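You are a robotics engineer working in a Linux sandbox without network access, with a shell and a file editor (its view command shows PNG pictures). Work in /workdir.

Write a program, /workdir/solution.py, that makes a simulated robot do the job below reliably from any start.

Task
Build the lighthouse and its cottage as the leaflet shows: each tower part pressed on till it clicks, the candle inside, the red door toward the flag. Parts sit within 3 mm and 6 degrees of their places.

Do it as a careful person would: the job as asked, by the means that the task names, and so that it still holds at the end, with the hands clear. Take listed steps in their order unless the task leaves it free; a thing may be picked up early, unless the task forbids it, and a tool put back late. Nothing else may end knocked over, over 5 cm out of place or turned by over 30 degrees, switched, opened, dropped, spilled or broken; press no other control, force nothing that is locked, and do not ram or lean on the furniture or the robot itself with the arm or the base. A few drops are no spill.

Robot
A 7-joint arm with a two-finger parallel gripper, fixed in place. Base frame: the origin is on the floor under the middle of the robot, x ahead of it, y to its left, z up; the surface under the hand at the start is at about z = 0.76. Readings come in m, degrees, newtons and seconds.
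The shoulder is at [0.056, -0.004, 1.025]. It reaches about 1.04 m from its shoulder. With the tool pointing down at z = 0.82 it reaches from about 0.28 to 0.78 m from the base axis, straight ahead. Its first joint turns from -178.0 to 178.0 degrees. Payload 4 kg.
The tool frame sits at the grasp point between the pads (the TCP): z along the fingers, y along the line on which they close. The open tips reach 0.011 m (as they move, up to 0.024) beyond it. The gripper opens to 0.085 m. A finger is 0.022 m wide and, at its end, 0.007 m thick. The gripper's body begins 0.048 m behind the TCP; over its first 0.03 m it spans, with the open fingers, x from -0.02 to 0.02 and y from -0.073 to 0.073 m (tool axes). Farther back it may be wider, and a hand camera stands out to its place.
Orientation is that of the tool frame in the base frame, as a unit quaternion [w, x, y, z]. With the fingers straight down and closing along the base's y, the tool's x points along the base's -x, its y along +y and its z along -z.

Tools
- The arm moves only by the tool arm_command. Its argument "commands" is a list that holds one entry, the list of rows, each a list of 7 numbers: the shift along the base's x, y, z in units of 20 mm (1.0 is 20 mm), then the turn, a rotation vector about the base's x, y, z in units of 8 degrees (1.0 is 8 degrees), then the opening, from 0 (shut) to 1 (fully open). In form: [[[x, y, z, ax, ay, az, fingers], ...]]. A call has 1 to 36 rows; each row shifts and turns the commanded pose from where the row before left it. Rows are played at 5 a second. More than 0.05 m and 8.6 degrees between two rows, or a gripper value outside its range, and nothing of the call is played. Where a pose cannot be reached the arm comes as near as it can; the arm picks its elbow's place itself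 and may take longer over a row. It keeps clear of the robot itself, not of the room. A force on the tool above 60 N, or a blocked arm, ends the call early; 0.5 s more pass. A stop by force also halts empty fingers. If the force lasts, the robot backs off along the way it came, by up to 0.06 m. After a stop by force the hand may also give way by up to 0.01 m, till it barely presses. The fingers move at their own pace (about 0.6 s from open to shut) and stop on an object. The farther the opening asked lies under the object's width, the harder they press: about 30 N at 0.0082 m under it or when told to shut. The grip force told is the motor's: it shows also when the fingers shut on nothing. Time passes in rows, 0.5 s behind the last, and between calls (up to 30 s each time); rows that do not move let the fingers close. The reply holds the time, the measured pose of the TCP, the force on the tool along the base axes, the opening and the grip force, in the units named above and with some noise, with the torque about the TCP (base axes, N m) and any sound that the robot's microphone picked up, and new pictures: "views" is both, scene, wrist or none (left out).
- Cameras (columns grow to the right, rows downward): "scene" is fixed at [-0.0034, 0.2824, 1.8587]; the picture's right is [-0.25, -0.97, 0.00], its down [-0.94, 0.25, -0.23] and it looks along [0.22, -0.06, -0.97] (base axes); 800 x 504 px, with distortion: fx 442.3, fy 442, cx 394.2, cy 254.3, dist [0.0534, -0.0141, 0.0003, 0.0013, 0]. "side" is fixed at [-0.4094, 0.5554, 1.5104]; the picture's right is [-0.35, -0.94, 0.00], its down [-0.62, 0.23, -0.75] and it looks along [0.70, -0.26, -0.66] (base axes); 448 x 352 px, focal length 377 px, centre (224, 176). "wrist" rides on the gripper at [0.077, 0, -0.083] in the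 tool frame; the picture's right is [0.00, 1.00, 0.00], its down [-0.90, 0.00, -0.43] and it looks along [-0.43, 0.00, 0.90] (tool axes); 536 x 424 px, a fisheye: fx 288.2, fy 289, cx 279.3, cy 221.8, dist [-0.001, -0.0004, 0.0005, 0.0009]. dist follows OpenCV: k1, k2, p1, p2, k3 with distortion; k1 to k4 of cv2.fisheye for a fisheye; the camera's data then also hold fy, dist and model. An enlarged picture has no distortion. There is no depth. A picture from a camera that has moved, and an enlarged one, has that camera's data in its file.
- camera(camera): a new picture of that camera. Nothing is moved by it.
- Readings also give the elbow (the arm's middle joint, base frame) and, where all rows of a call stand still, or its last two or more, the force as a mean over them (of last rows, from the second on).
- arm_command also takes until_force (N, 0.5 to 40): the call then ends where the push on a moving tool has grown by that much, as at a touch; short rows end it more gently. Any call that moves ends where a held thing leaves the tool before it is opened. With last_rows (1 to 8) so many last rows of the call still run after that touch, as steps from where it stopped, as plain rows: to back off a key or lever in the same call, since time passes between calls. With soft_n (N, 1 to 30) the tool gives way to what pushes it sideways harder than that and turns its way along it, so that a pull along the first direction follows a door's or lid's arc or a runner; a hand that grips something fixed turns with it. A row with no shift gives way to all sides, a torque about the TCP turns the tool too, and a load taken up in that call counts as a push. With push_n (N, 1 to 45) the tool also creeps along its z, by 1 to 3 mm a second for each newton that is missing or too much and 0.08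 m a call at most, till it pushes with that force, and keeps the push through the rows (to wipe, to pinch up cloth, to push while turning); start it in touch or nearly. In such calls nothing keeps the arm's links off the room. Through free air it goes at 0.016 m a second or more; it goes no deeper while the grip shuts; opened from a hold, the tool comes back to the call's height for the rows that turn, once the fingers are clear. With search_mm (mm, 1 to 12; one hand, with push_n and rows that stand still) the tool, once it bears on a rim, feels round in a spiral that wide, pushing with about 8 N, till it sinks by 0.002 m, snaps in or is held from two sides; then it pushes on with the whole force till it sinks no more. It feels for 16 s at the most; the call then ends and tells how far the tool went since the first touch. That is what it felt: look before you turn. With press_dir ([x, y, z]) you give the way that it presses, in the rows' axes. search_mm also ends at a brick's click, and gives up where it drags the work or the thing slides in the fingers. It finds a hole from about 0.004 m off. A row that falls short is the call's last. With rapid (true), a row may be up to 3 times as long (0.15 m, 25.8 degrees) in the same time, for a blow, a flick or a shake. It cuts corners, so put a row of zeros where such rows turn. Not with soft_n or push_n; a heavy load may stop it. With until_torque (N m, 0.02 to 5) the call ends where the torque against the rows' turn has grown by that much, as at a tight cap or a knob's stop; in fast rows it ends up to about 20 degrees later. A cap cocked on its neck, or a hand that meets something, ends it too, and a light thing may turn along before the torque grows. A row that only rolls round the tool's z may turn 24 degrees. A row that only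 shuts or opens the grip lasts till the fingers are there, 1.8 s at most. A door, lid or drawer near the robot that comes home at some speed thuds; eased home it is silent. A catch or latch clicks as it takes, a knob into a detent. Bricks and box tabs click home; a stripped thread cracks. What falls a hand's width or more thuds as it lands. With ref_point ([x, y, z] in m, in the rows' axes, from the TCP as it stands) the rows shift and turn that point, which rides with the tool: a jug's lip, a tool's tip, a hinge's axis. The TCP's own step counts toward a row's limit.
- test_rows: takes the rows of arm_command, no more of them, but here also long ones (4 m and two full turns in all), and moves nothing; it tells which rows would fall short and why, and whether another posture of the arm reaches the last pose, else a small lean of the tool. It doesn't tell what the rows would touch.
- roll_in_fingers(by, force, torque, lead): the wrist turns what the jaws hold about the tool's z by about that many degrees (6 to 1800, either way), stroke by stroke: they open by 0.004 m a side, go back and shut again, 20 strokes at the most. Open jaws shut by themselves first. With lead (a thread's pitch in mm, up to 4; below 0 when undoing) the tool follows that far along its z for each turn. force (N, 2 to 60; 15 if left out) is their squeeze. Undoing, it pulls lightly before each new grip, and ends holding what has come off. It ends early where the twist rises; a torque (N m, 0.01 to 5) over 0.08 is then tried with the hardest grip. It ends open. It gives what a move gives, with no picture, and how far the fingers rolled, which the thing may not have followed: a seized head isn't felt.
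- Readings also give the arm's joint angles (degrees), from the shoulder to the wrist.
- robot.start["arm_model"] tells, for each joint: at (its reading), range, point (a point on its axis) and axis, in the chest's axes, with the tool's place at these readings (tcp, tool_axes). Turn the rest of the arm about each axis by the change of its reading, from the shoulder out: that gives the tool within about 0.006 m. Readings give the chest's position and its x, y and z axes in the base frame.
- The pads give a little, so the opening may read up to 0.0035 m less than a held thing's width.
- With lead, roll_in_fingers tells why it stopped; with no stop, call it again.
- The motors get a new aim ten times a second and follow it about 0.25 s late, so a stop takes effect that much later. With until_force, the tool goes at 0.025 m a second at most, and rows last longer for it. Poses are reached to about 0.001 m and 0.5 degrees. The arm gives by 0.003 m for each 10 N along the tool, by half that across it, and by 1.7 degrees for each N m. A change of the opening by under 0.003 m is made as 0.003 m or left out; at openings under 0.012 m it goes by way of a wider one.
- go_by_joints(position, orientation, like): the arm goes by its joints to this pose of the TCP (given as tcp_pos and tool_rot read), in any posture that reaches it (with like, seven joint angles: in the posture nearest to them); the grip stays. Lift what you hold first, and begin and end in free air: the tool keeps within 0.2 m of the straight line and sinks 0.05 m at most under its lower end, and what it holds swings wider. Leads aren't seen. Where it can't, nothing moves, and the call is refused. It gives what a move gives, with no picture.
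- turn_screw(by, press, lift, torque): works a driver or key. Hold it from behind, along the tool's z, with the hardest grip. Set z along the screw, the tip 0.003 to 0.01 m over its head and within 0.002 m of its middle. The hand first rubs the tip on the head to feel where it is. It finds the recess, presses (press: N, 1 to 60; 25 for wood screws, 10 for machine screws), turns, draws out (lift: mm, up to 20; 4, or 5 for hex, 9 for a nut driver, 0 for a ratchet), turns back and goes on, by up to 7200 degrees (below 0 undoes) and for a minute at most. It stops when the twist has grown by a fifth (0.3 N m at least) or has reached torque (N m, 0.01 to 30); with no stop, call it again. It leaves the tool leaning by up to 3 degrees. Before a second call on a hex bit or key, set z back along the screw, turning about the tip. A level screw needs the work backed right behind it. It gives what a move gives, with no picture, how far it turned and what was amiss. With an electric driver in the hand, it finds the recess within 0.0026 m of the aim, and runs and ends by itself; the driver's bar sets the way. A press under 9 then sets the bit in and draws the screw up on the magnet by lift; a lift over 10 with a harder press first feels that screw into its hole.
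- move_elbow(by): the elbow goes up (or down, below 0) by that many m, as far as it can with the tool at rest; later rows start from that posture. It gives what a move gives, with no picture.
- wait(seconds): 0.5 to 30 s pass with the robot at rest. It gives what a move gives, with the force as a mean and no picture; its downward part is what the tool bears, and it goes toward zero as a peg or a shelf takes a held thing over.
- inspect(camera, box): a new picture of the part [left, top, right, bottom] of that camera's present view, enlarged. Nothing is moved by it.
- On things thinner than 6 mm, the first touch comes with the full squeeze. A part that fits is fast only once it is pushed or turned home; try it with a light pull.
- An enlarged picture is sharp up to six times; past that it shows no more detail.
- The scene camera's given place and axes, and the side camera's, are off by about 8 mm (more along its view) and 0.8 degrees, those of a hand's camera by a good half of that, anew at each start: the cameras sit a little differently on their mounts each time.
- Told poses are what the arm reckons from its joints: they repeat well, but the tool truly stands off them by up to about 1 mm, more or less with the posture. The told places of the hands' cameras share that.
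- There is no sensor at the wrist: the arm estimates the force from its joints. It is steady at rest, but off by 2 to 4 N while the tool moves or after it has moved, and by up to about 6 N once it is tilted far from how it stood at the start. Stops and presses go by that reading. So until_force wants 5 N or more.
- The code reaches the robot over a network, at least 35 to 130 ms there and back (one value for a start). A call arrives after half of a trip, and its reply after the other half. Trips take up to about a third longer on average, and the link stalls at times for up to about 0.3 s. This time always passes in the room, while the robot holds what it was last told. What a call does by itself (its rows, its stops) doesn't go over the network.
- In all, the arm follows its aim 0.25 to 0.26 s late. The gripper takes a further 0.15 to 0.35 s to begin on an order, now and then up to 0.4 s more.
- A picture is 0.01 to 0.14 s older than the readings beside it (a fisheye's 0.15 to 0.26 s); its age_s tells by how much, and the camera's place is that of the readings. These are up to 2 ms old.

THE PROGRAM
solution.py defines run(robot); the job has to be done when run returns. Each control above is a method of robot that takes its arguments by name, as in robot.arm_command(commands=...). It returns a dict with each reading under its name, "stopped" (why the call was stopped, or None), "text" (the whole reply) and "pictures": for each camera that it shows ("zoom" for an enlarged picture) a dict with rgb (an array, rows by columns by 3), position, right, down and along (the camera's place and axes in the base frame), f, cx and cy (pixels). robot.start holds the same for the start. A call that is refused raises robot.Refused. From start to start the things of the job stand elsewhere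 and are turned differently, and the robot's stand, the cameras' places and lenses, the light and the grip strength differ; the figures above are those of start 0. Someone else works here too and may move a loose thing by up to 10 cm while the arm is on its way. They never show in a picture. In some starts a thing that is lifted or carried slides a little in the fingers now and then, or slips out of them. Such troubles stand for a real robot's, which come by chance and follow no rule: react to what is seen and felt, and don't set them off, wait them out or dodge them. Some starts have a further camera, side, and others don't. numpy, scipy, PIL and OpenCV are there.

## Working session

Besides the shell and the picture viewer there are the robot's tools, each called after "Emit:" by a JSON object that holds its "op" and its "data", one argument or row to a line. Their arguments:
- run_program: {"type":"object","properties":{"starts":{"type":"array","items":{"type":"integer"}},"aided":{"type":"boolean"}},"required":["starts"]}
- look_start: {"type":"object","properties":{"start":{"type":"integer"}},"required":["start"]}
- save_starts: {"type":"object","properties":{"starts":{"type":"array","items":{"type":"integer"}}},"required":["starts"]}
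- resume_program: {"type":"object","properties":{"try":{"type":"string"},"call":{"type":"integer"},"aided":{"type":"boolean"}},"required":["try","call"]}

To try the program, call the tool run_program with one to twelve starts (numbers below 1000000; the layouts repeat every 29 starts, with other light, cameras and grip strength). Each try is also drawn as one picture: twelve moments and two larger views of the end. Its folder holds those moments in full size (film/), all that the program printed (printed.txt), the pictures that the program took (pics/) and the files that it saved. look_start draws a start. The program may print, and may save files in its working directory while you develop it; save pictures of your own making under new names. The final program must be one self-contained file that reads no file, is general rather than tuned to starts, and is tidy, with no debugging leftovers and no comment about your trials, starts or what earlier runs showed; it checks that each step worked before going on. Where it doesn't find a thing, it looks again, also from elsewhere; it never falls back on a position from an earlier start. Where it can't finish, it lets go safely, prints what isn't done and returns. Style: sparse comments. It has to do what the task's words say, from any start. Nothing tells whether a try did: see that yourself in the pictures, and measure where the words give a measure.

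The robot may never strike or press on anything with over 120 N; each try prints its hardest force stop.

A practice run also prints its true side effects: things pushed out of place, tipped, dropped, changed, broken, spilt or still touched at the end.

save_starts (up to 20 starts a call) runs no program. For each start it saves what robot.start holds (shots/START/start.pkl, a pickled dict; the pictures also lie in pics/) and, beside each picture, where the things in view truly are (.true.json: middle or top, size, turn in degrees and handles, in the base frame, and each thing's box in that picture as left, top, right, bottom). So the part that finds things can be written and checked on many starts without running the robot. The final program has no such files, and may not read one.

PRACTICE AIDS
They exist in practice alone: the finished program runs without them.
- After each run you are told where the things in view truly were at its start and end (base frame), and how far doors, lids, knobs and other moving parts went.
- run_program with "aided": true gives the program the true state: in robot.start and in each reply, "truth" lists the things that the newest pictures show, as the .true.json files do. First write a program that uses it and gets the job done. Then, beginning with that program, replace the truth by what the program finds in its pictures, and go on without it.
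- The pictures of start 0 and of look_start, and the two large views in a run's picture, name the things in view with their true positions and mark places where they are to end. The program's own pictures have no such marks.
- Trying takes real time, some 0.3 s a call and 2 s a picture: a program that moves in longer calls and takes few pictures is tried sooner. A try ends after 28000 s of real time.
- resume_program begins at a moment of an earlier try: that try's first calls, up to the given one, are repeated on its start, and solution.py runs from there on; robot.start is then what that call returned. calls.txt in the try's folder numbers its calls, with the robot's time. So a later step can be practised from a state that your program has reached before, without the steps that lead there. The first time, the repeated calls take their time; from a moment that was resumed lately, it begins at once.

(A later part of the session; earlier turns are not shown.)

```bash
cd /workdir && cat src/k_job.py
```

```text
# ---------------------------------------------------------------- the job

TRIES = 12


class Builder:
    def __init__(self, robot):
        self.world = World()
        self.arm = Mover(robot, self.world)
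        self.scout, self.planner = Scout(robot, self.arm, self.world), Planner(self.world, self.arm.model)
        self.part, self.move, self.grasp = None, None, None

    def holding(self):
        return max(self.move.width - 0.0045, 0.002) < self.arm.gap < self.move.width + 0.004

    def held_pose(self):
        return self.arm.pose @ self.grasp.inv()

    def back_off(self, stance):
        tool = self.arm.pose
        self.arm.follow([tool.shifted(-stance.back * tool.R[:, 2])], 0.012)

    def reach_for(self, part, move):
        """Brings the open fingers round a part, after a last look at it."""
        arm, take, shape, others = self.arm, move.take, part.shape, self.world.things(part)
        arm.opening = take.opening
        arm.travel(take.tool.shifted(-take.back * take.tool.R[:, 2]))
        view = arm.look(part.pose(shape.middle), shape.radius + 0.012)
        seen = fit(shape, part.pose, [view], (1.5, 1, 0.7, 0.5, 0.3), stiffness_of(1, 3, 2, 1), others)
        if in_sight(shape, seen, view, others) > 0.4:
            if appraise(shape, seen, [view], others) < 0.18 or seen.apart(part.pose)[0] > 0.004:
                raise Trouble("it has moved")
            part.pose = fit(shape, seen, part.views + [view], (0.7, 0.5, 0.3), others=others)
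        tool = part.pose @ move.grasp
        part.failed.append(tool)
        arm.settle(tool.shifted(-take.back * tool.R[:, 2]), 0.7 * MM)
        if arm.follow([tool.shifted(-0.006 * tool.R[:, 2])], 0.005, until_force=9):
            arm.follow([tool], 0.003, until_force=7)
        if np.linalg.norm(arm.pose.p - tool.p) > 0.003:
            self.back_off(take)
            raise Trouble("the fingers met something")
        if not arm.stopped:
            arm.settle(tool, 0.6 * MM)

    def take(self, part, move):
        self.reach_for(part, move)
        arm = self.arm
        arm.grip(0)
        tool = arm.pose
        self.part, self.move = part, move
        self.grasp = Pose(move.grasp.R, part.pose.into(tool.p) - move.grasp.R[:, 1] * (
            (part.pose.into(tool.p) - move.grasp.p) @ move.grasp.R[:, 1]))
        if not self.holding():
            self.let_go(move.take)
            raise Trouble("the fingers missed it")
        part.handled = True
        part.lose()
        arm.load = self.grasp.into(part.shape.skin[thinned(part.shape.skin, 0.008)])

    def let_go(self, stance):
        """Eases off, opens the fingers and draws back."""
        arm, part = self.arm, self.part
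        arm.ease_off()
        part.pose = self.held_pose() if self.holding() else part.pose
        self.part, arm.load = None, arm.load[:0]
        arm.grip(stance.opening)
        self.back_off(stance)

    def check_grasp(self, view):
        """Finds how the part sits in the fingers; it may have slid."""
        if not self.holding():
            raise Trouble("it slipped out")
        shape, guess, tool = self.part.shape, self.held_pose(), self.arm.pose
        fits = [fit(shape, guess, [view], (1.5, 1, 0.7, 0.5, 0.3, 0.2), stiffness_of(1, 2, 2, 2))]
        if appraise(shape, fits[0], [view]) < 0.4:
            for x, z, degrees in itertools.product((0, -0.005, 0.005), (0, 0.005, 0.01), (0, -12, 12)):
                start = guess.turned(turn(tool.R[:, 1], degrees), tool.p).shifted(tool.R @ [x, 0, z])
                fits.append(fit(shape, start, [view], (2, 1.5, 1, 0.7, 0.5, 0.3, 0.2), stiffness_of(4, 4, 3, 3)))
        score, pose = max(((appraise(shape, pose, [view]), pose) for pose in fits), key=lambda f: f[0])
        if score < 0.15:
            raise Trouble("it sits askew in the fingers")
        self.grasp = pose.inv() @ tool

    def look_at_load(self):
        view = self.arm.look(self.held_pose()(self.part.shape.middle), self.part.shape.radius + 0.012)
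        self.check_grasp(view)
        return view

    def lift(self):
        if not self.arm.follow([self.arm.pose.shifted(Z * 0.025)], 0.008) or not self.holding():
            raise Trouble("it slipped out")

    def hover(self, tool, aside):
        """Carries the part to a pose beside another, or as little above it as keeps the way between them clear."""
        for _ in range(12):
            if self.arm.berth([tool.shifted(aside * share) for share in (0, 0.5, 1)]) > 0.012:
                break
            tool = tool.shifted(Z * 0.008)
        self.arm.travel(tool.shifted(aside))

    def set_down(self, target, stance):
        """Lowers the part on to the table or a board till that bears it."""
        arm = self.arm
        arm.travel((target @ self.grasp).shifted(Z * 0.02))
        arm.follow([(target @ self.grasp).shifted(-Z * 0.005)], 0.003, True, until_force=6)
        self.let_go(stance)

    def restage(self, part, move):
        self.take(part, move)
        self.lift()
        self.arm.travel(move.leave.tool.shifted(Z * 0.03))
        self.look_at_load()
        self.set_down(move.target, move.leave)

    def line_up(self, seat):
        """Brings the part just over its seat, given in the island's frame; gives the tool's pose when it is home."""
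        arm, world, part = self.arm, self.world, self.part
        for _ in range(3):
            home = world.island @ seat @ self.grasp
            self.hover(home.shifted(Z * (part.entry + HOVER)), -0.05 * part.stands * unit(level(home.R[:, 0])))
            view = arm.look(world.island(seat.p + Z * part.entry), 0.075)
            if not self.scout.check_island(view, [(part.shape, self.held_pose())]):
                continue
            self.look_at_load()
            over = (world.island @ seat @ self.grasp).shifted(Z * (part.entry + 0.005))
            if not arm.follow([Pose(over.R, level(over.p) + Z * arm.pose.p[2])]) or not arm.follow([over], 0.005,
                                                                                                    until_force=9):
                raise Trouble("it met something over its seat")
            self.look_at_load()
            home = world.island @ seat @ self.grasp
            arm.settle(home.shifted(Z * (part.entry + 0.004)))
            return home
        raise Trouble("the island keeps moving")

    def slide_on(self, home):
        """Lowers the part on to its seat; tells whether it went all the way."""
        arm, entry, stuck = self.arm, self.part.entry, 0
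        arm.follow([home.shifted(-Z * 0.004)], 0.0025, True, until_force=7)
        for _ in range(10):
            before = arm.pose.p[2] - home.p[2]
            if before > entry + 0.004 or stuck > 3 or not self.holding():
                break
            arm.push(11)
            height = arm.pose.p[2] - home.p[2]
            if height > before - 0.0015:
                if height < 0.003:
                    return True
                stuck += 1
                if stuck == 2 and height > entry - 0.003:
                    arm.feel_for_hole()
        return False

    def fit_on(self, part, move):
        arm, seat = self.arm, self.world.island.inv() @ move.target
        self.take(part, move)
        self.lift()
        for _ in range(3):
            if self.slide_on(self.line_up(seat)):
                break
            arm.ease_off()
            arm.follow([arm.pose.shifted(Z * 0.02)], 0.005)
        else:
            raise Trouble("it does not go on")
        self.let_go(move.leave)
        part.pose, part.failed, part.pressed = self.world.island @ seat, [], False

    def press(self, part):
        """Presses on a seated part's top, harder each time; tells whether it and all under it have clicked."""
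        arm, stance = self.arm, self.planner.pressing(part)
        if not stance:
            raise Trouble("the fingers cannot get on to it")
        wanted = 1 + sum(other.clicks and other.placed for other in self.world.parts)
        arm.opening, top = stance.opening, stance.tool
        arm.travel(top.shifted(Z * stance.back))
        arm.follow([top.shifted(Z * 0.008)], 0.008, until_force=7)
        if not arm.stopped:
            arm.settle(top.shifted(Z * 0.008))
            arm.follow([top.shifted(-Z * 0.014)], 0.003, True, until_force=6)
        touched = arm.stopped and abs(arm.pose.p[2] - top.p[2]) < 0.004
        for force in (27, 33, 39, 45) if touched else ():
            arm.push(force)
            if arm.snaps >= wanted:
                break
        arm.ease_off()
        arm.follow([arm.pose.shifted(Z * stance.back)], 0.012)
        if not touched:
            raise Trouble("its top is not where it should be")
        if part.pressed and arm.snaps < wanted:
            print(f"The {part.name} sits right and gives no more under a hard press, but made no click.")
            arm.snaps = wanted
        part.pressed = True
        return arm.snaps >= wanted

    def bring(self, part):
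        """Puts a part on its seat or, if the hand cannot do that in one go, lays it ready on a board."""
        planner, staged = self.planner, part.staged
        part.staged = False
        if move := not staged and planner.to_seat(part, 4 if part.stands else 5.5):
            self.fit_on(part, move)
        elif move := not staged and planner.to_board(part):
            self.restage(part, move)
            part.staged, part.failed = True, []
        elif move := planner.to_seat(part, 10):
            self.fit_on(part, move)
        else:
            raise Trouble("the fingers cannot get round it")

    def turn_flag(self, part):
        """Turns the standing flag till the pennant points as in the leaflet. It may spin as the fingers shut."""
        arm, world = self.arm, self.world
        target = Pose(world.island.R, part.pose.p)
        part.pose = Pose(turn(Z, heading(part.pose.R[:, 0])), part.pose.p)
        move = self.planner.move(part, [(target, 0)], 0, 14)
        if not move:
            raise Trouble("the fingers cannot get round it")
        self.take(part, move)
        for _ in range(3):
            tool, guess = arm.pose, self.held_pose()
            view = arm.look(guess(Z * 0.065), 0.05)
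            score, seen = max(sightings_at_seat(part, guess, [view], world), key=lambda f: f[0])
            if score > 0.25:
                self.grasp = Pose(turn(Z, heading(seen.R[:, 0])), guess.p).inv() @ tool
            planned = roll_of(move.leave.tool) - roll_of(tool)
            degrees = planned + wrap(heading(target.R[:, 0]) - heading(self.held_pose().R[:, 0]) - planned)
            if abs(degrees) < 1:
                break
            arm.follow([tool.turned(turn(Z, degrees * share), guess.p) for share in np.linspace(0.2, 1, 5)])
        self.let_go(move.leave)

    def attempt(self, part):
        """Looks at a part and does the next thing that it needs; tells whether it needed nothing."""
        self.scout.locate(part)
        aside, above, tilt, yaw = self.world.misfit(part)
        if max(aside, above) > 0.0035 or tilt > 5 or (part.stands and not part.round and yaw > 6):
            self.bring(part)
        elif part.clicks:
            return self.press(part)
        elif not part.stands and yaw > 3.5:
            self.turn_flag(part)
        else:
            return True
        return False

    def recover(self):
        """Frees the hand: a part that is still held goes back to where it was taken."""
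        part, arm = self.part, self.arm
        if not part:
            return
        arm.grip(0)
        if arm.gap > 0.002:
            try:
                arm.follow([arm.pose.shifted(Z * 0.02)], 0.008)
                return self.set_down(self.move.take.tool @ self.move.grasp.inv(), self.move.take)
            except Trouble:
                arm.grip(0)
        if arm.gap > 0.002:
            arm.follow([arm.pose.shifted(-Z * 0.35)], 0.005, True, until_force=6)
        part.last_at = arm.pose.p
        self.let_go(self.move.take)

    def build(self, part):
        """Works at a part till it is seen to be in place."""
        part.placed, troubles = False, []
        for _ in range(TRIES):
            try:
                if self.attempt(part):
                    part.placed, part.views = True, []
                    self.world.move_island(self.world.island)
                    return
            except Trouble as trouble:
                self.recover()
                troubles.append(str(trouble))
                if troubles.count(NOWHERE) > 1:
                    break
        raise Trouble(f"the {part.name}: {troubles[-1] if troubles else 'it does not sit right'}")


def run(robot):
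    builder = Builder(robot)
    parts = builder.world.parts
    try:
        builder.scout.survey()
        for part in parts + [part for part in parts if part.name in ("flag", "roof")]:
            builder.build(part)
    except Trouble as trouble:
        print(f"Stopped, {trouble}. Not in place: {', '.join(part.name for part in parts if not part.placed)}.")
```

```bash
cd /workdir && cat src/i_plan.py src/f_world.py
```

```text
# ---------------------------------------------------------------- choosing grasps

def lack(room, wanted):
    return np.clip(1 - room / wanted, 0, 2) ** 2


@functools.lru_cache(maxsize=None)
def pad_places(width, bottom, top, pitch):
    """Where the TCP may be, in the plane of a band's axis, for the pads to cover it; with a cost, best first."""
    R, tip = DOWN @ turn(Y, pitch), tip_reach(width * MM) / MM
    axis = np.outer(np.linspace(bottom, top, 24), Z)
    step = np.clip((top - bottom) / 8, 1.5, 4)
    across = np.arange(-int(18 / step), int(18 / step) + 1) * step
    places = axis.mean(0) - box(across, [0], tip - np.arange(-10, min(width, 26), 0.9)) @ R.T
    x, _, z = ((axis - places[:, None]) @ R).transpose(2, 0, 1)
    held = np.clip(np.min([11 - np.abs(x), tip - z, z - tip + 36], 0) / 4, 0, 1)
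    length = held.mean(1) * (top - bottom)
    off_middle, depth = ((held * a).sum(1) / (held.sum(1) + 1e-9) for a in (x, tip - z))
    cost = 6 / np.clip(length, 0.1, 20) + (off_middle / 9) ** 2 + (depth / 40) ** 2
    order = [i for i in np.argsort(cost) if length[i] > 3.5]
    return places[order] * MM, cost[order]


def pads_clear(part, R, places, width):
    """For each TCP place, whether the pads would shut on nothing wider than the band."""
    skin, tip = part.shape.skin @ R, tip_reach(width * MM)
    x, _, z = (skin[np.abs(skin[:, 1]) > (width / 2 + 1.2) * MM] - (places @ R)[:, None]).transpose(2, 0, 1)
    return ~((np.abs(x) < 0.0125) & (z < tip + 0.002) & (z > tip - 0.04)).any(1)


def graze(width):
    """How far the finger tips may be aimed into the ground: a thin thing is taken with them brushing it."""
    return 1.8 * MM * (width < 20)


class Grips:
    """All the ways to set the hand round a part, in the part's frame, up to an angle with its axis."""

    def __init__(self, part, steepest):
        self.kinds = [(band, pitch, direction) for band in part.bands for direction in band[3]
                      for pitch in range(-165, 181, 15) if abs(pitch) <= steepest]
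        self.turns = np.array([turn(Z, direction) @ DOWN @ turn(Y, pitch) for _, pitch, direction in self.kinds])
        heights = np.array([(band[1] + band[2]) / 2 * MM for band, _, _ in self.kinds])
        self.places = np.outer(heights, Z) - 0.018 * self.turns[:, :, 2]
        self.costs = np.abs(heights - part.shape.middle[2]) / 0.1 + [
            0.2 * part.bands.index(band) + (band[0] < 10) + part.stands * 0.6 * min(abs(pitch) / 15, 1.5)
            for band, pitch, _ in self.kinds]


grips_of = functools.lru_cache(maxsize=None)(Grips)


class Stance:
    """The hand round a part: its pose, the opening it comes and goes with and how far back it is clear."""

    def __init__(self, tool, opening, back, cost):
        self.tool, self.opening, self.back, self.cost = tool, opening, back, cost


class Move:
    """A way to take a part and set it down at target; grasp is the tool's pose in the part's frame."""

    def __init__(self, grasp, width, take, leave, target, cost):
        self.grasp, self.width, self.take, self.leave, self.target, self.cost = grasp, width, take, leave, target, cost


class Planner:
    def __init__(self, world, model):
        self.world, self.model = world, model

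    def unease(self, grips, pose, chosen=slice(None)):
        """A cheap measure of how awkward each grip is for the arm."""
        at = pose(grips.places[chosen])
        x, y, z = np.moveaxis(pose.R @ grips.turns[chosen], -1, 0)
        out = unit(at * [1, 1, 0])
        side = x + x[:, 2:] / (1.001 - z[:, 2:]) * (z - Z)
        roll = np.degrees(np.arccos(np.clip((unit(side) * out).sum(1), -1, 1)))
        tilt = np.degrees(np.arccos(np.clip(-z[:, 2], -1, 1)))
        stretch = np.linalg.norm(self.model.wrist(at, z), axis=1) - SPAN
        return ((tilt / 50) ** 2 + 99 * (tilt > 68) + (y[:, 2] / 0.4) ** 2 + np.minimum((z * out).sum(1), 0) ** 2
                + roll / 600 + (np.maximum(roll - 80, 0) / 60) ** 2
                + 0.5 * np.maximum(1 + stretch / 0.03, 0) ** 2 + 99 * (stretch > 0.005))

    def tip_costs(self, part, pose, R, places, width):
        """For each TCP place, how tight it is for the finger tips."""
        across = np.outer([-1, 1], np.array([0.5, 5, 10]) + width / 2).ravel()
        tips = box([-11, 0, 11], across, [0]) * MM + Z * tip_reach(width * MM)
        points = pose(places[:, None] + tips @ R.T).reshape(-1, 3)
        room, clear = (a.reshape(len(places), -1).min(1) for a in (
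            self.world.room(points, self.world.bodies(part), 0.004), self.world.clear_of_clutter(points)))
        room += graze(width)
        return 0.6 * lack(room, 3 * MM) + 99 * (room < 0) + 4 * lack(clear, 0.012)

    def stance(self, part, pose, grasp, width, rise=0.0):
        """How the hand fits round a part at a pose, or None."""
        world, tool = self.world, pose @ grasp
        skin = grasp.into(part.shape.skin)
        back = max(tip_reach(width * MM) - skin[np.abs(skin[:, 0]) < 0.02, 2].min() + 0.012, 0.035)
        beneath = [BOARD, SHORE] + [other.shape for other in world.parts if rise and other.placed and other.stands]
        low_bodies = [body for body in world.bodies(part) if body[0] in beneath]
        tall_bodies = [body for body in world.bodies(part) if body[0] not in beneath]
        best = None
        for play, price in ((18, 0), (11, 0.15), (6, 0.6)):
            gap = int(min(width + play, OPEN / MM))
            (opened, berth), (shut, shut_berth) = hand_cloud(gap), hand_cloud(int(width))
            sweep = np.vstack([opened - Z * back * share for share in (0, 0.33, 0.67, 1)])
            if world.room(grasp(sweep), [(part.shape, Pose())], 0.002, False).min() < 1.5 * MM:
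                continue
            points, berth = tool(np.vstack([sweep, shut])), np.r_[np.tile(berth, 4), shut_berth]
            low, beside = ((world.room(points, bodies, 0.014, bodies is low_bodies) - berth).min()
                           for bodies in (low_bodies, tall_bodies))
            low += graze(width)
            if low < -0.3 * MM or beside < 1.5 * MM:
                continue
            crowding = (0.3 * lack(low, 2 * MM) + 2 * lack(beside, 7 * MM)
                        + 4 * lack(world.clear_of_clutter(points).min(), 0.012))
            if best is None or price + crowding < best.cost:
                best = Stance(tool, gap * MM, back, price + crowding)
            if crowding < 0.15:
                break
        for shift in (0 * Z, -back * tool.R[:, 2], Z * (rise + 0.02)) if best else ():
            joints = self.model.solve(tool.shifted(shift))
            if joints is None:
                return None
            best.cost += strain(joints) / 3
        return best

    def move(self, part, targets, steepest, limit, rise=0.0):
        """The best Move from the part's pose to one of (pose, cost), or None."""
        grips, pose = grips_of(part, steepest), part.pose
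        here = grips.costs + self.unease(grips, pose)
        for tool in part.failed:
            here += 1.2 * (((pose.R @ grips.turns) * tool.R).sum((1, 2)) > 2.9)
        chosen = np.flatnonzero(here < limit)
        if not targets or not len(chosen):
            return None
        totals = here[chosen, None] + np.array([cost + self.unease(grips, at, chosen) for at, cost in targets]).T
        best = None
        for n in np.argsort(totals.min(1)):
            (band, pitch, direction), R, total = grips.kinds[chosen[n]], grips.turns[chosen[n]], totals[n]
            places, costs = pad_places(*band[:3], pitch)
            if total.min() + costs[0] > limit:
                continue
            places = places @ turn(Z, direction).T
            tight, takes = self.tip_costs(part, pose, R, places, band[0]), {}
            usable = tight < 99
            usable[usable] = pads_clear(part, R, places[usable], band[0])
            places, costs, tight = places[usable], costs[usable], tight[usable]
            for k in np.argsort(total)[:6] if len(places) else ():
                if total[k] + costs[0] + 0.05 > limit:
                    break
                target = targets[k][0]
                tighter = np.maximum(tight, self.tip_costs(part, target, R, places, band[0]))
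                i = np.argmin(costs + tighter)
                grasp, cost = Pose(R, places[i]), total[k] + costs[i] + 99 * (tighter[i] >= 99)
                if cost + 0.05 > limit:
                    continue
                if i not in takes:
                    takes[i] = self.stance(part, pose, grasp, band[0])
                if not takes[i] or cost + takes[i].cost + 0.05 > limit:
                    break
                leave = self.stance(part, target, grasp, band[0], rise)
                if leave and cost + takes[i].cost + leave.cost < limit:
                    limit = cost + takes[i].cost + leave.cost
                    best = Move(grasp, band[0] * MM, takes[i], leave, target, limit)
        return best

    def seats(self, part):
        """The flag may go in at any turn, to be set right afterwards."""
        return [(self.world.island @ part.seat @ Pose(turn(Z, yaw)), 0 if part.stands or not yaw else 0.6)
                for yaw in range(0, 360, part.stands and part.period or 15)]

    def to_seat(self, part, limit):
        return self.move(part, self.seats(part), part.steepest, limit, part.entry + HOVER)

    def pressing(self, part):
        """How the finger tips can bear on the top of a seated part, or None."""
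        world, gap = self.world, part.press_gap
        skin, stances = part.shape.skin, []
        top, flat = part.pose(Z * skin[:, 2].max()), skin[skin[:, 2] > skin[:, 2].max() - MM, 0].max() > 0.005
        others = [(other.shape, other.pose) for other in world.parts if other.pose and not world.in_tower(other)]
        for tilt, roll in itertools.product((0, 8, 16, 24, 32), range(-90, 91, 30)):
            R = hand_turn(-Z, roll, top) @ turn(Y, tilt)
            tool = Pose(R, top - R @ [-0.011 * bool(tilt and flat), 0, tip_reach(gap * MM)])
            joints, room = self.model.solve(tool.shifted(Z * 0.03)), world.room(tool(hand_cloud(gap)[0]), others).min()
            if joints is not None and room > 0.003:
                cost = tilt / 16 + abs(roll) / 300 + strain(joints) + 2 * lack(room, 0.015)
                stances.append(Stance(tool, gap * MM, 0.03, cost))
        return min(stances, key=lambda stance: stance.cost, default=None)

    def free_spots(self, part):
        """Up to three roomy places on the boards."""
        world = self.world
        places = np.vstack([board(grid(0 * Z, 0.091, 0.015)) for board in world.boards])
        room = world.room(places + Z * 0.015, [b for b in world.bodies(part) if b[0] is not BOARD], 0.08, False)
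        cost = -room + 0.3 * np.maximum(np.abs(np.linalg.norm(places[:, :2], axis=1) - 0.6) - 0.08, 0)
        cost += 0.04 * np.linalg.norm(places - part.pose.p, axis=1)
        spots = []
        for place in places[np.argsort(cost)]:
            if len(spots) < 3 and all(np.linalg.norm(place - spot) > 0.06 for spot in spots):
                spots.append(place)
        return spots

    def resting(self, part, rests, onward, steepest):
        """Poses clear of other things on a board, each with the cost of going on from it to one of onward."""
        others = [body for body in self.world.bodies(part) if body[0] is not BOARD]
        shape, grips, targets = part.shape, grips_of(part, steepest), []
        then = grips.costs + np.min([cost + self.unease(grips, at) for at, cost in onward], 0)
        for (rank, spot), rest, yaw in itertools.product(enumerate(self.free_spots(part)), rests, range(0, 360, 30)):
            pose = standing(shape, turn(Z, yaw) @ rest).shifted(spot)
            if self.world.room(pose(shape.skin[some(len(shape.skin), 150)]), others, 0.02, False).min() > 0.012:
                targets.append((pose, 0.2 * rank + (then + self.unease(grips, pose)).min()))
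        return [(pose, 2 * (cost - min(cost for _, cost in targets))) for pose, cost in targets]

    def to_board(self, part):
        """The best Move to a place and turn on a board from which the part is easier to take, or None."""
        ready = self.resting(part, part.rests[:1] if part.stands else part.rests, self.seats(part), part.steepest)
        move = self.move(part, ready, 180, 14)
        if move or not ready or not part.stands or angle(part.pose.R[:, 2], Z) < 60:
            return move
        rolls = [turn(X, 90) @ turn(Z, yaw) for yaw in range(0, 360, 30 if part.round else 90)]
        return self.move(part, self.resting(part, rolls, ready, 180), 180, 14)


# ---------------------------------------------------------------- the table

CELL, CELLS = 0.01, 241


class World:
    """What is known of the table and the things on it."""

    def __init__(self):
        self.table, self.parts = 0.76, kit()
        self.island, self.holder, self.boards = None, None, []
        self.places = grid(Z * self.table, CELL * (CELLS // 2 + 0.1), CELL)
        self.cloth, self.bare = np.zeros((2, CELLS * CELLS), bool)
        self.top, self.clutter = np.ones((CELLS, CELLS), np.uint8), np.ones((CELLS, CELLS))

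    def ground(self):
        bodies = [(BOARD, board) for board in self.boards] + [(HOLDER, self.holder)]
        return [body for body in bodies + [(SHORE, self.island), (ISLAND, self.island)] if body[1]]

    def things(self, without=None):
        return [(part.shape, part.pose) for part in self.parts if part.pose and part is not without]

    def bodies(self, without=None):
        return self.ground() + self.things(without)

    def assembly(self):
        """The island with the parts that are in place."""
        return Group([(ISLAND, Pose())] + [(part.shape, part.seat) for part in self.parts if part.placed])

    def move_island(self, pose):
        self.island = Pose(turn(Z, heading(pose.R[:, 0])), pose.p)
        for part in self.parts:
            if part.placed:
                part.pose = self.island @ part.seat

    def misfit(self, part):
        """How far a part is from its seat: sideways, in height, in tilt and in turn."""
        pose = (self.island @ part.seat).inv() @ part.pose
        yaw = wrap(heading(pose.R[:, 0]), part.period) if part.period else 0
        return np.linalg.norm(pose.p[:2]), pose.p[2], angle(pose.R[:, 2], Z), abs(yaw)

    def at_seat(self, part):
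        return np.linalg.norm(part.pose.p - self.island(part.seat.p)) < 0.02 and angle(part.pose.R[:, 2], Z) < 30

    def in_tower(self, part):
        return np.allclose(part.seat.p[:2] / MM, TOWER_AT) and self.at_seat(part)

    def floor(self, points):
        """The likely height of the ground under each point."""
        on_island = SHORE.distance(self.island.into(points) * [1, 1, 0] - Z * MM) < 0
        return self.table + np.where(on_island, GRASS, 0.7 * BOARD_TOP)

    def map_table(self, views):
        """Finds the cloth's extent, and the large patches that show no cloth, wood or grass: the other things."""
        places = self.places
        for view in views:
            cloth, wood, grass = (view.tint(hue, places) > 0.6 for hue in ("cloth", "wood", "grass"))
            seen = cloth | wood | grass
            seen[seen] = ~view.covered(places[seen])
            self.cloth, self.bare = self.cloth | (seen & cloth), self.bare | seen
        self.bare |= self.room(places + Z * 0.006, self.ground(), 0.005) < 0.004
        cloth, strange = (cv2.medianBlur(m.reshape(CELLS, CELLS).astype(np.uint8), 3) for m in (self.cloth, ~self.bare))
        self.top = cv2.fillConvexPoly(0 * cloth, cv2.convexHull(cv2.findNonZero(cloth)), 1)
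        middle = places[self.top.ravel() > 0].mean(0)
        in_front = (places - middle) @ unit(level(middle)) < 0
        strange &= self.top | ~in_front.reshape(CELLS, CELLS)
        large = cv2.morphologyEx(strange, cv2.MORPH_OPEN, np.ones((7, 7)))
        for _ in range(3):
            large = strange & cv2.dilate(large, np.ones((3, 3)))
        outside, inside = (cv2.distanceTransform(m, cv2.DIST_L2, 5) for m in (1 - large, large))
        self.clutter = np.minimum(outside - inside + large - 0.5, CELLS) * CELL

    @staticmethod
    def read(chart, points):
        return map_coordinates(chart, points[:, :2].T / CELL + CELLS // 2, float, order=1, mode="nearest")

    def clear_of_clutter(self, points):
        """How far each point is from the other things on the table, which are low or lean back."""
        height = points[:, 2] - self.table
        return np.maximum(self.read(self.clutter, points) + 0.5 * np.maximum(height - 0.08, 0), height - 0.3)

    def open_table(self, points):
        near_top = cv2.dilate(self.top, np.ones((3, 3)))
        return (self.read(near_top, points) > 0.5) & (self.read(self.clutter, points) > -0.02)

    def room(self, points, bodies, reach=0.05, table=True):
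        """How far each point is from the bodies and the table, up to reach."""
        room = np.minimum(points[:, 2] - self.table, reach) if table else np.full(len(points), reach)
        for shape, pose in bodies:
            near = np.linalg.norm(points - pose(shape.middle), axis=1) < shape.radius + reach
            if near.any():
                room[near] = np.minimum(room[near], shape.distance(pose.into(points[near])))
        return room
```

```bash
cd /workdir && cat src/j_scout.py; cat dev/spy.py; cat mk.sh dev/exp.sh dev/ed.py; grep -n -A22 'def swing_to' src_bak1/e_arm.py
```

```text
# ---------------------------------------------------------------- looking round

# where the camera stands: distance, lean away from the robot, lean to its left, roll
ROUND_ISLAND = [(0.21, 0, 0.5, 75), (0.3, -0.2, 0.3, 20), (0.21, 0, -0.5, -75), (0.19, 0, 0, -10)]
FROM_AFAR = [(0.42, 0, 0.35, 0), (0.42, 0, -0.35, 0)]
CLOSE_UP = [(0.2, -0.2, 0.6, 40), (0.2, -0.2, -0.6, -40)]
OVERHEAD = (0.4, 0, 0, 0)
SCAN = 0.23
NOWHERE = "it is nowhere in sight"


class Scout:
    """Takes the camera round and keeps the world up to date."""

    def __init__(self, robot, arm, world):
        self.robot, self.arm, self.world = robot, arm, world

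    def visit(self, point, stop):
        distance, away, left, roll = stop
        out = unit(level(point))
        pose = self.arm.vantage(point, distance, Z + away * out + left * np.cross(Z, out), roll)
        if pose:
            self.arm.travel(pose)
        return pose is not None

    def views_of(self, point, half, stops):
        views = [self.arm.look(point, half) for stop in stops if self.visit(point, stop)]
        if not views:
            raise Trouble("the camera cannot get there")
        return views

    def overviews(self):
        """Views of the table: from the fixed cameras, then from the hand at several headings."""
        for name, picture in self.robot.start["pictures"].items():
            if name != "wrist":
                corners = [0, 0, *picture["rgb"].shape[1::-1]]
                yield View(self.robot.inspect(camera=name, box=corners)["pictures"]["zoom"])
        for degrees in (0, 40, 80, -40, -80):
            if self.visit(turn(Z, degrees) @ X * 0.55 + Z * self.world.table, OVERHEAD):
                yield self.arm.look_wide()

    def find_island(self):
        """Finds the island and, by it, how the camera sits on the hand. Gives wide views of the table."""
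        height = self.world.table + GRASS
        for overview in self.overviews():
            for spot in spot_grass(overview, height):
                if not self.visit(spot, OVERHEAD):
                    continue
                wide = self.arm.look_wide()
                spot = min(spot_grass(wide, height) or [spot], key=lambda other: np.linalg.norm(other - spot))
                view = self.arm.look(spot, 0.14)
                pose, score = sight_island(ISLAND, view, spot, 0.045, range(0, 360, 5))
                if score > 0.3 and self.gauge(view, pose):
                    wide.correct(self.arm.mount)
                    return [overview, wide]
        raise Trouble("the island is not in sight")

    def gauge(self, view, pose):
        arm, world = self.arm, self.world
        world.move_island(pose)
        sightings = [(view, view.pose.inv() @ pose)]
        for stop in ROUND_ISLAND:
            if self.visit(pose.p, stop):
                view = arm.look(pose.p, 0.09)
                seen, score = sight_island(ISLAND, view, level(pose.p) + Z * (world.table + GRASS), 0.018,
                                           [heading(pose.R[:, 0])])
                if score > 0.3:
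                    sightings.append((view, view.pose.inv() @ seen))
        if len(sightings) < 4:
            return False
        arm.mount, island = calibrate(sightings, world.table)
        world.move_island(island)
        world.table = island.p[2] - GRASS
        return True

    def refit_island(self, views, others):
        """Follows a small shift of the island; tells whether the views show it there."""
        world, shape = self.world, self.world.assembly()
        pose = fit(shape, world.island, views, (2, 1.5, 1, 0.7, 0.5, 0.3, 0.2), stiffness_of(0.01, 0.5, 3, 0.5), others)
        seen = appraise(shape, pose, views, others, False) > 0.3
        if seen:
            world.move_island(pose)
        return seen

    def check_island(self, view, held=()):
        """Refits the island where it was, or else looks for it again; tells whether it had stayed."""
        world, shape = self.world, self.world.assembly()
        if self.refit_island([view], held):
            return True
        for stop in (OVERHEAD, *FROM_AFAR):
            if not self.visit(world.island.p, stop):
                continue
            view = self.arm.look(world.island.p, 0.22)
            spots = [spot for spot in spot_grass(view, world.island.p[2]) if np.linalg.norm(spot - world.island.p) < 0.2]
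            for spot in spots[:1] + [world.island.p]:
                pose, score = sight_island(shape, self.arm.look(spot, 0.15), spot, 0.045, range(0, 360, 5))
                if score > 0.3:
                    world.move_island(Pose(pose.R, level(pose.p) + Z * world.island.p[2]))
                    return False
        raise Trouble("the island is not in sight")

    def note_board(self, views, near, spread, yaws):
        """Takes note of a board near a point, and of the block on it, if the views show them."""
        world = self.world
        score, board = sight_flat(BOARD_ON_CLOTH, views, level(near) + Z * world.table, spread, yaws, 0.005)
        if score > 0.5:
            world.boards = [other for other in world.boards if np.linalg.norm(other.p - board.p) > 0.2] + [board]
            score, holder = sight_flat(HOLDER, views, board.p, 0.125, [heading(board.R[:, 0])], 0.003)
            world.holder = holder if score > 0.4 else world.holder

    def survey(self):
        """Finds the island, the boards and as many parts as show on and round the boards."""
        world, scenes = self.world, []
        overviews = self.find_island()
        side = np.cross(Z, unit(level(world.island.p)))
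        for shift in (0, 0.3, -0.3):
            if shift and self.visit(world.island.p + shift * side, OVERHEAD):
                overviews = [self.arm.look_wide()]
            world.map_table(overviews[-1:])
            for _, rough in spot_boards(overviews, world.island.p, world.table):
                if all(np.linalg.norm(rough.p - board.p) > 0.15 for board in world.boards):
                    views = self.views_of(rough.p, SCAN, FROM_AFAR)
                    self.note_board(views, rough.p, 0.05, heading(rough.R[:, 0]) + np.r_[-8:9:4, 82:99:4])
                    world.map_table(views)
                    scenes.append((views, rough.p, SCAN))
            if len(world.boards) > 1:
                break
        take_stock(world.parts, scenes, world)

    def review(self, views, but=None):
        """Updates the loose parts that the views should show."""
        for part in self.world.parts:
            if part.pose and not part.placed and part is not but and not still_there(part, views, self.world):
                part.lose()

    def scan(self, centre):
        world = self.world
        views = self.views_of(centre, SCAN, FROM_AFAR)
        for board in list(world.boards):
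            if np.linalg.norm(board.p - centre) < 0.15 and edge_score(BOARD_ON_CLOTH, board, views, blur=0.6) < 0.45:
                self.note_board(views, board.p, 0.12, heading(board.R[:, 0]) + np.r_[-44:45:4])
        world.map_table(views)
        self.review(views)
        return views, centre, SCAN

    def haunts(self, part):
        """The places to look for a part: where it was last, the boards, the island, then along the table."""
        world = self.world
        side = np.cross(Z, unit(level(world.island.p))) if len(world.boards) < 2 else unit(
            world.boards[0].p - world.boards[1].p)
        places = [board.p for board in world.boards] + [world.island.p + shift * side for shift in (0, 0.55, -0.55)]
        if part.last_at is not None:
            places = [part.last_at] + sorted(places, key=lambda place: np.linalg.norm(place - part.last_at))
        return [level(place) + Z * (world.table + BOARD_TOP) for place in places]

    def confirm(self, part):
        """Looks closely at a part; tells whether it is where it was thought to be."""
        world, shape = self.world, part.shape
        centre, others = part.pose(shape.middle), world.things(part)
        views = self.views_of(centre, max(0.07, shape.radius + 0.025), CLOSE_UP)
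        self.review(views, part)
        if world.at_seat(part):
            found = sightings_at_seat(part, part.pose, views, world)
        else:
            pose = fit(shape, part.pose, views, np.geomspace(3, 0.3, 9), others=others)
            found = sightings_of(part, views, centre, 0.021, world) + [(credit(part, pose, views, world), pose)]
        score, pose = max(found, key=lambda f: f[0])
        if score < 0.25:
            part.not_at.append(centre)
            part.lose()
            return False
        part.pose, part.views = pose, views
        if world.at_seat(part):
            self.refit_island(views, [(shape, pose)])
        if part.marks is not None:
            self.face(part, views)
        return True

    def face(self, part, views):
        """Tells the turn of a part by its windows, or by its door, for which a long wall has to show."""
        pose, margin = face_marks(part, part.pose, views, self.world.things(part))
        centre = pose(part.shape.middle)
        out = unit(level(centre))
        for normal in sorted((pose.R[:, 1], -pose.R[:, 1]), key=lambda normal: normal @ out):
            stop = (0.22, 0.65 * normal @ out, 0.65 * normal @ np.cross(Z, out), 0)
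            if not part.round and margin < 0.6 and self.visit(centre, stop):
                views = views + [self.arm.look(centre, 0.05)]
                pose, margin = face_marks(part, pose, views, self.world.things(part))
        part.pose = pose

    def locate(self, part):
        """Makes sure of a loose part's pose, hunting for it if need be."""
        world, was_at_seat = self.world, part.pose and self.world.at_seat(part)
        if part.pose and self.confirm(part):
            return
        if part.handled:
            stayed = self.check_island(*self.views_of(world.island.p, 0.14, [OVERHEAD]))
            if not (stayed and was_at_seat):
                last_at, part.pose = part.last_at, world.island @ part.seat
                if self.confirm(part):
                    return
                part.last_at = last_at
        for centre in self.haunts(part):
            try:
                scene = self.scan(centre)
            except Trouble:
                continue
            for _ in range(3):
                take_stock([other for other in self.world.parts if not other.pose], [scene], self.world)
                if not part.pose:
                    break
                if self.confirm(part):
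                    return
        part.not_at.clear()
        raise Trouble(NOWHERE)


import pickle, time, traceback, sys
np.set_printoptions(precision=1, suppress=True, linewidth=200)
_NAMES={'cottage':'white cottage','flag':'yellow flag pole','roof':'blue cottage roof','gallery':'blue gallery','candle':'battery candle','lantern':'clear lantern','dome':'red dome'}
_S=dict(home=Pose(),n=0,T={},clock=0,log=[],b=None,seen=set())
def _say(*a): print('%4d %4.0f'%(_S['n'],_S['clock']),*a,flush=True)
class _Robot:
    def __init__(s,r): s.r=r
    def __getattr__(s,k):
        f=getattr(s.r,k)
        if k in('start','Refused'): return f
        def g(**kw):
            _S['n']+=1
            try: r=f(**kw)
            except s.r.Refused as e: _say('REFUSED',k,e); raise
            _S['clock']=r.get('clock',_S['clock'])
            if k=='inspect':
                _S['seen']=set()
                if r.get('heard'): _say('HEARD in inspect',r['heard'])
                for t in r.get('truth',[]) or []: _S['T'][t['name']]=t; _S['seen'].add(t['name'])
                a=_S['b'].arm
                _S['log'].append(dict(n=_S['n'],told=(a.told.R,a.told.p),gap=a.gap,kw=kw,pic={k:v for k,v in r['pictures']['zoom'].items() if k!='rgb'},truth=r.get('truth'),who=[f.name for f in traceback.extract_stack()[-9:-1]]))
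            elif k=='test_rows':
                if 'every row' not in r['text']: _say('  test_rows:',r['text'][:300].replace('\n',' '))
            elif (r.get('stopped') and 'as was asked' not in r['stopped']) or r.get('heard'):
                _say('  ','stop:',str(r.get('stopped')).replace('stopped in ','').replace('the force on the tool changed by as much as was asked','asked')[:60].split(';')[0],'heard:',r.get('heard'),'F',r['contact_force'],'gap',r['finger_gap'])
            return r
        return g
def _err(part,pose):
    t=_S['T'].get(_NAMES.get(part.name,part.name))
    if not t or not pose: return 'no truth' if pose else 'NO POSE'
    c=pose(part.shape.middle); off=_S.get('off',np.zeros(3))
    return 'd%s tilt %.1f/%s yaw %.0f/%s%s'%((c-off-t['centre'])*1e3,angle(pose.R[:,2],Z),t['tilt'],heading(pose.R[:,0]),t['yaw'],'' if t['name'] in _S['seen'] else ' (old)')
def _wrap(cls,name,after=None,before=None):
    f=getattr(cls,name)
    def g(self,*a,**k):
        if before: before(self,*a)
        t=time.process_time()
        try: r=f(self,*a,**k)
        except Trouble as e:
            if name in('attempt','survey','travel'): _say('TROUBLE in',name,':',e)
            raise
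        if after: after(self,r,time.process_time()-t,*a)
        return r
    setattr(cls,name,g)
def _desc(m):
    if not m: return 'NONE'
    f=lambda s:'tilt %.0f roll %.0f op %.0f c%.2f'%(angle(s.tool.R[:,2],-Z),roll_of(s.tool),s.opening*1e3,s.cost)
    return 'w%.0f pitch %.0f tip %s | %s | %s | %.2f'%(m.width*1e3,angle(m.grasp.R[:,2],-Z),(m.grasp(Z*tip_reach(m.width))*1e3).round(),f(m.take),f(m.leave),m.cost)
def _isl(w):
    t=_S['T'].get('rocky island')
    return t and '%s %.1f'%((w.island.p-_S.get('off',0)-[*t['centre'][:2],.79])*1e3,wrap(heading(w.island.R[:,0])-t['yaw']))
def _gauged(s,r,t,*a):
    _say('gauge',r,_isl(s.world),'mount',np.degrees(rotvec(s.arm.mount.R)),(s.arm.mount(CAMERA.p)-CAMERA.p)*1e3)
    t=_S['T'].get('rocky island'); _S['mount']=(s.arm.mount.R,s.arm.mount.p)
    if t: _S['off']=s.world.island.p-[*t['centre'][:2],.79]
_wrap(Scout,'gauge',_gauged)
_wrap(Scout,'survey',lambda s,r,t:_say('survey %.0fs boards %d holder %s missing'%(t,len(s.world.boards),bool(s.world.holder)),[p.name for p in s.world.parts if not p.pose]))
_wrap(Scout,'confirm',lambda s,r,t,p:_say(' confirm',p.name,r,_err(p,p.pose),'%.2f'%appraise(p.shape,p.pose,p.views,s.world.things(p)) +(' seat %s'%(np.array(s.world.misfit(p))*[1e3,1e3,1,1]) if s.world.at_seat(p) else '') if r else ''))
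_wrap(Scout,'refit_island',lambda s,r,t,v,o:len(v)>1 and _say('  refit',r,_isl(s.world)))
_wrap(Scout,'scan',lambda s,r,t,c:_say(' scan',c*1e3,[p.name for p in s.world.parts if not p.pose]))
_wrap(Part,'lose',lambda s,r,t:traceback.extract_stack()[-3].name=='take' or _say(' LOST',s.name))
_wrap(Scout,'check_island',lambda s,r,t,v,held=():_say(' island',r,_isl(s.world),'%.2f'%appraise(s.world.assembly(),s.world.island,[v],held,False)))
_wrap(Planner,'to_seat',lambda s,r,t,*a:_say(' to_seat',_desc(r),'%.1fs'%t))
_wrap(Planner,'to_board',lambda s,r,t,*a:_say(' to_board',_desc(r),'%.1fs'%t))
_wrap(Builder,'attempt',None,lambda s,p:_say('==',p.name))
_wrap(Builder,'turn_flag',lambda s,r,t,p:_say(' turned flag'))
_wrap(Builder,'restage',lambda s,r,t,p,m:_say(' RESTAGED',p.name))
_wrap(Mover,'travel')
_wrap(Builder,'reach_for',lambda s,r,t,p,m:_say(' reach',_err(p,p.pose),'tool err',(s.arm.pose.p-(p.pose@m.grasp).p)*1e3,'F',s.arm.force,'q',s.arm.joints.round()))
_wrap(Builder,'take',lambda s,r,t,p,m:_say(' took gap %.1f'%(s.arm.gap*1e3)))
def _cg(s,r,t,v):
    d=_S['g0'].inv()@s.grasp; s_=s.part.shape
    _say(' grasp change',(d.inv()(_S['g0'].into(s_.middle))-_S['g0'].into(s_.middle))*1e3,np.degrees(rotvec(d.R.T)),'%.2f'%appraise(s_,s.held_pose(),[v]),_err(s.part,s.held_pose()))
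_wrap(Builder,'check_grasp',_cg,lambda s,v:_S.update(g0=s.grasp))
_wrap(Builder,'line_up',lambda s,r,t,seat:_say(' lined up',(s.arm.pose.p-r.p)*1e3,'%.1f'%s.arm.pose.apart(r)[1],'F',s.arm.force))
_wrap(Builder,'slide_on',lambda s,r,t,h:_say(' slid',r,(s.arm.pose.p-h.p)*1e3,'F',s.arm.force),lambda s,h:_S.update(home=h))
_wrap(Builder,'press',lambda s,r,t,p:_say(' press',r,s.arm.snaps))
def _pr(s,r,t,p):
    if r: _S['home']=r.tool; _say(' pressing tilt %.0f roll %.0f c%.2f'%(angle(r.tool.R[:,2],-Z),roll_of(r.tool),r.cost))
_wrap(Planner,'pressing',_pr)
_wrap(Arm,'push',lambda s,r,t,f:_say('   push',f,_S['p0'],'->',(s.pose.p-_S['home'].p)*1e3,'%.1f'%s.pose.apart(_S['home'])[1],'F',s.force,'gap %.1f'%(s.gap*1e3)),lambda s,f:_S.update(p0=(s.pose.p-_S['home'].p)*1e3))
_wrap(Arm,'feel_for_hole',lambda s,r,t:_say('   FEEL',(s.pose.p-_S['home'].p)*1e3,'F',s.force))
_wrap(Arm,'ease_off',lambda s,r,t:np.linalg.norm(s.force)>4 and _say('   eased',(s.pose.p-_S['home'].p)*1e3,'F',s.force))
_sas=sightings_at_seat
def sightings_at_seat(part,guess,views,world):
    r=_sas(part,guess,views,world)
    if len(views)==1:
        sc,p=max(r,key=lambda f:f[0]); _say('   in hand %.2f guess yaw %.0f'%(sc,heading(guess.R[:,0])),_err(part,p),'rel %.0f'%wrap(heading(p.R[:,0])-heading(views[0].tool.R[:,0])),'F',_S['b'].arm.force)
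    return r
_wrap(Builder,'take',None,lambda s,p,m:p.name=='flag' and _say(' move',_desc(m)))
_init=Builder.__init__
def _binit(s,r): _S['b']=s; _init(s,r)
Builder.__init__=_binit
_run=run
def run(robot):
    for t in robot.start.get('truth',[]) or []: _S['T'][t['name']]=t
    try: _run(_Robot(robot))
    except Exception: print(traceback.format_exc())
    _say('END cpu %.0f'%time.process_time(),[p.name for p in _S['b'].world.parts if not p.placed])
    T=_S['T']; i=T.get('rocky island')
    if i:
        I=Pose(turn(Z,i['yaw']),[*i['centre'][:2],.79]); out=[]
        for p in _S['b'].world.parts:
            t=T.get(_NAMES.get(p.name,p.name)); d=(I.into(t['centre'])-p.seat(p.shape.middle))*1e3; y=wrap(t['yaw']-i['yaw'],p.period) if p.period else 0
            out.append('%s %.0f/%.0f/%d/%.0f'%(''.join(w[0] for w in p.name.split()) if ' ' in p.name else p.name[:3],np.hypot(*d[:2]),d[2],t['tilt'],y))
        _say('FINAL',' '.join(out))
    pickle.dump(dict(log=_S['log'],mount=_S.get('mount')),open('log.pkl','wb'))
    print('\n'*3000)
#!/bin/sh
cd /workdir
cat src/*.py > solution.py
[ "$1" = final ] || cat dev/spy.py >> solution.py
python3 -m py_compile solution.py && (python3 -m pyflakes solution.py 2>/dev/null; true)
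#!/bin/sh
cd /workdir; cat src/*.py dev/res.py dev/$1.py > solution.py; python3 -m py_compile solution.py
def sub(f,a,b,n=1):
    s=open('/workdir/'+f).read(); assert a in s,(f,a); open('/workdir/'+f,'w').write(s.replace(a,b,n))
def between(f,a,b,new):
    s=open('/workdir/'+f).read(); i=s.index(a); j=s.index(b,i) if b else len(s); open('/workdir/'+f,'w').write(s[:i]+new+s[j:])
160:    def swing_to(self, pose, joints):
161-        x, y, z, w = Rotation.from_matrix(pose.R).as_quat()
162-        try:
163-            self.note(self.robot.go_by_joints(position=(pose.p + self.drift).tolist(), like=joints.tolist(),
164-                                              orientation=[float(v) for v in (w, x, y, z)]))
165-        except self.robot.Refused:
166-            return False
167-        self.aim = self.told
168-        return not self.stopped
169-
170-    def picture(self, corners):
171-        view = View(self.robot.inspect(camera="wrist", box=[int(c) for c in corners])["pictures"]["zoom"])
172-        view.tool, view.gap = Pose(self.told.R, view.told.p - self.told.R @ CAMERA.p), self.gap
173-        view.correct(self.mount)
174-        self.drift = self.told.p - view.tool.p
175-        return view
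176-
177-    def look(self, point, half):
178-        """An enlarged picture from the hand camera that spans so far round a point."""
179-        v = (self.pose @ self.mount @ CAMERA).into(point)
180-        centre = unit(v[:2]) * np.radians(angle(v, Z)) * self.lens["f"] + [self.lens["cx"], self.lens["cy"]]
181-        reach = min(np.arctan(half / np.linalg.norm(v)) * self.lens["f"], 170)
182-        centre = np.clip(centre, 60, self.frame - 60)
```

```bash
cd /workdir && cat dev/res.py; ls dev; cat dev/x3.py; ls runs | tail -20; sed -n 380,410p runs/018_start12/calls.txt | cut -c1-260
```

```text
import pickle,sys
np.set_printoptions(precision=1, suppress=True, linewidth=200)
class R2:
    def __init__(s,r,n):
        s.r=r; st=pickle.load(open(f'/workdir/shots/{n}/start.pkl','rb')); s.start=st; s.now=r.start
    def __getattr__(s,k): return getattr(s.r,k)
def resumed(robot,n,run,opening):
    r=R2(robot,n); b=Builder(r); a=b.arm; a.note(r.now); a.aim=a.told; a.opening=opening
    a.mount=Pose(*pickle.load(open(f'/workdir/runs/{run}/log.pkl','rb'))['mount'])
    return r,b,a
def brief(r,p0):
    print(r['clock'],'d',(np.array(r['tcp_pos'])-p0.p)*1e3,'rot',np.degrees(rotvec(told_pose(r).R@p0.R.T)),'F',r['contact_force'],'M',r['moment'],r.get('heard'),str(r['stopped'])[:80],flush=True)
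b0.py
ba.py
ba2.py
base0.py
boards.pkl
c1.py
c2.py
c3.py
c4.py
c5.py
c6.py
c7.py
c8.py
dims.py
e1.py
e2.py
e3.py
e4.py
ed.py
exp.sh
fix2.pkl
g1.py
g2.py
g3.py
g4.py
g5.py
g6.py
g7.py
g8.py
g9.py
k1.py
lib.py
log.sh
ls.py
mounts.pkl
off.py
p1.py
p2.py
p3.py
p4.py
res.py
rz.py
rz2.py
s1.py
seen.pkl
sheet.py
slid.py
spy.py
stock0.pkl
stock10.pkl
stock11.pkl
stock13.pkl
stock14.pkl
stock16.pkl
stock19.pkl
stock3.pkl
stock6.pkl
stock9.pkl
sum.py
t1.py
v.py
vis0.py
x1.py
x2.py
x3.py
def run(robot):
    if robot.start['clock']>900:
        r,b,a=resumed(robot,14,'018_start14',0.069)
        print('q',a.joints,'elbow',a.elbow,'pose',a.pose.p*1e3,'tilt',angle(a.pose.R[:,2],-Z),'roll',roll_of(a.pose),'own',a.model.solve(a.pose))
        for i in range(2):
            o=robot.move_elbow(by=0.25); a.note(o); a.aim=a.told; print(o['text'][:300]); print('q',a.joints,a.elbow)
        pose=a.pose; q=a.model.solve(pose); x,y,z,w=Rotation.from_matrix(pose.R).as_quat()
        try:
            o=robot.go_by_joints(position=pose.p.tolist(),like=q.tolist(),orientation=[float(v) for v in (w,x,y,z)]); a.note(o); print(o['text'][:400]); print('q',a.joints,a.elbow)
        except robot.Refused as e: print('refused',e)
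    else:
        r,b,a=resumed(robot,12,'018_start12',0.022); p0=a.told
        note=a.note
        def n(o): note(o); brief(o,p0)
        a.note=n
        a.push(27); a.ease_off(); top=a.pose; a.follow([top.shifted(Z*.02)]); a.grip(.076)
        g=top.shifted(-Z*(.016+tip_reach(.022)-tip_reach(.058))); a.follow([g],.004); a.settle(g); a.grip(0); g=a.pose
        for h in range(2,25,2): a.follow([g.shifted(Z*h*MM)],.002,True)
016_start5
016_start9
017_start1
017_start10
017_start19
017_start3
017_start4
017_start9
018_start11
018_start12
018_start13
018_start14
018_start15
018_start16
018_start17
018_start18
018_start7
018_start8
019_start12
020_start14
380 592.5 s arm_command
381 593.9 s arm_command
382 595.1 s arm_command
383 596.7 s arm_command
384 598.4 s arm_command
385 598.5 s test_rows
386 601.7 s arm_command
387 601.8 s inspect
388 602.0 s test_rows
389 606.0 s arm_command
390 606.1 s inspect
391 607.1 s test_rows
392 610.3 s arm_command
393 612.0 s arm_command
394 613.0 s arm_command
395 614.0 s arm_command
396 615.1 s arm_command
397 616.9 s arm_command
398 619.1 s arm_command
399 620.7 s arm_command
400 622.3 s arm_command
401 624.0 s arm_command
402 625.6 s arm_command
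403 627.0 s arm_command
404 627.1 s test_rows
405 630.4 s arm_command
406 630.5 s inspect
407 630.6 s test_rows
408 635.2 s arm_command
409 635.4 s inspect
410 636.3 s test_rows
```

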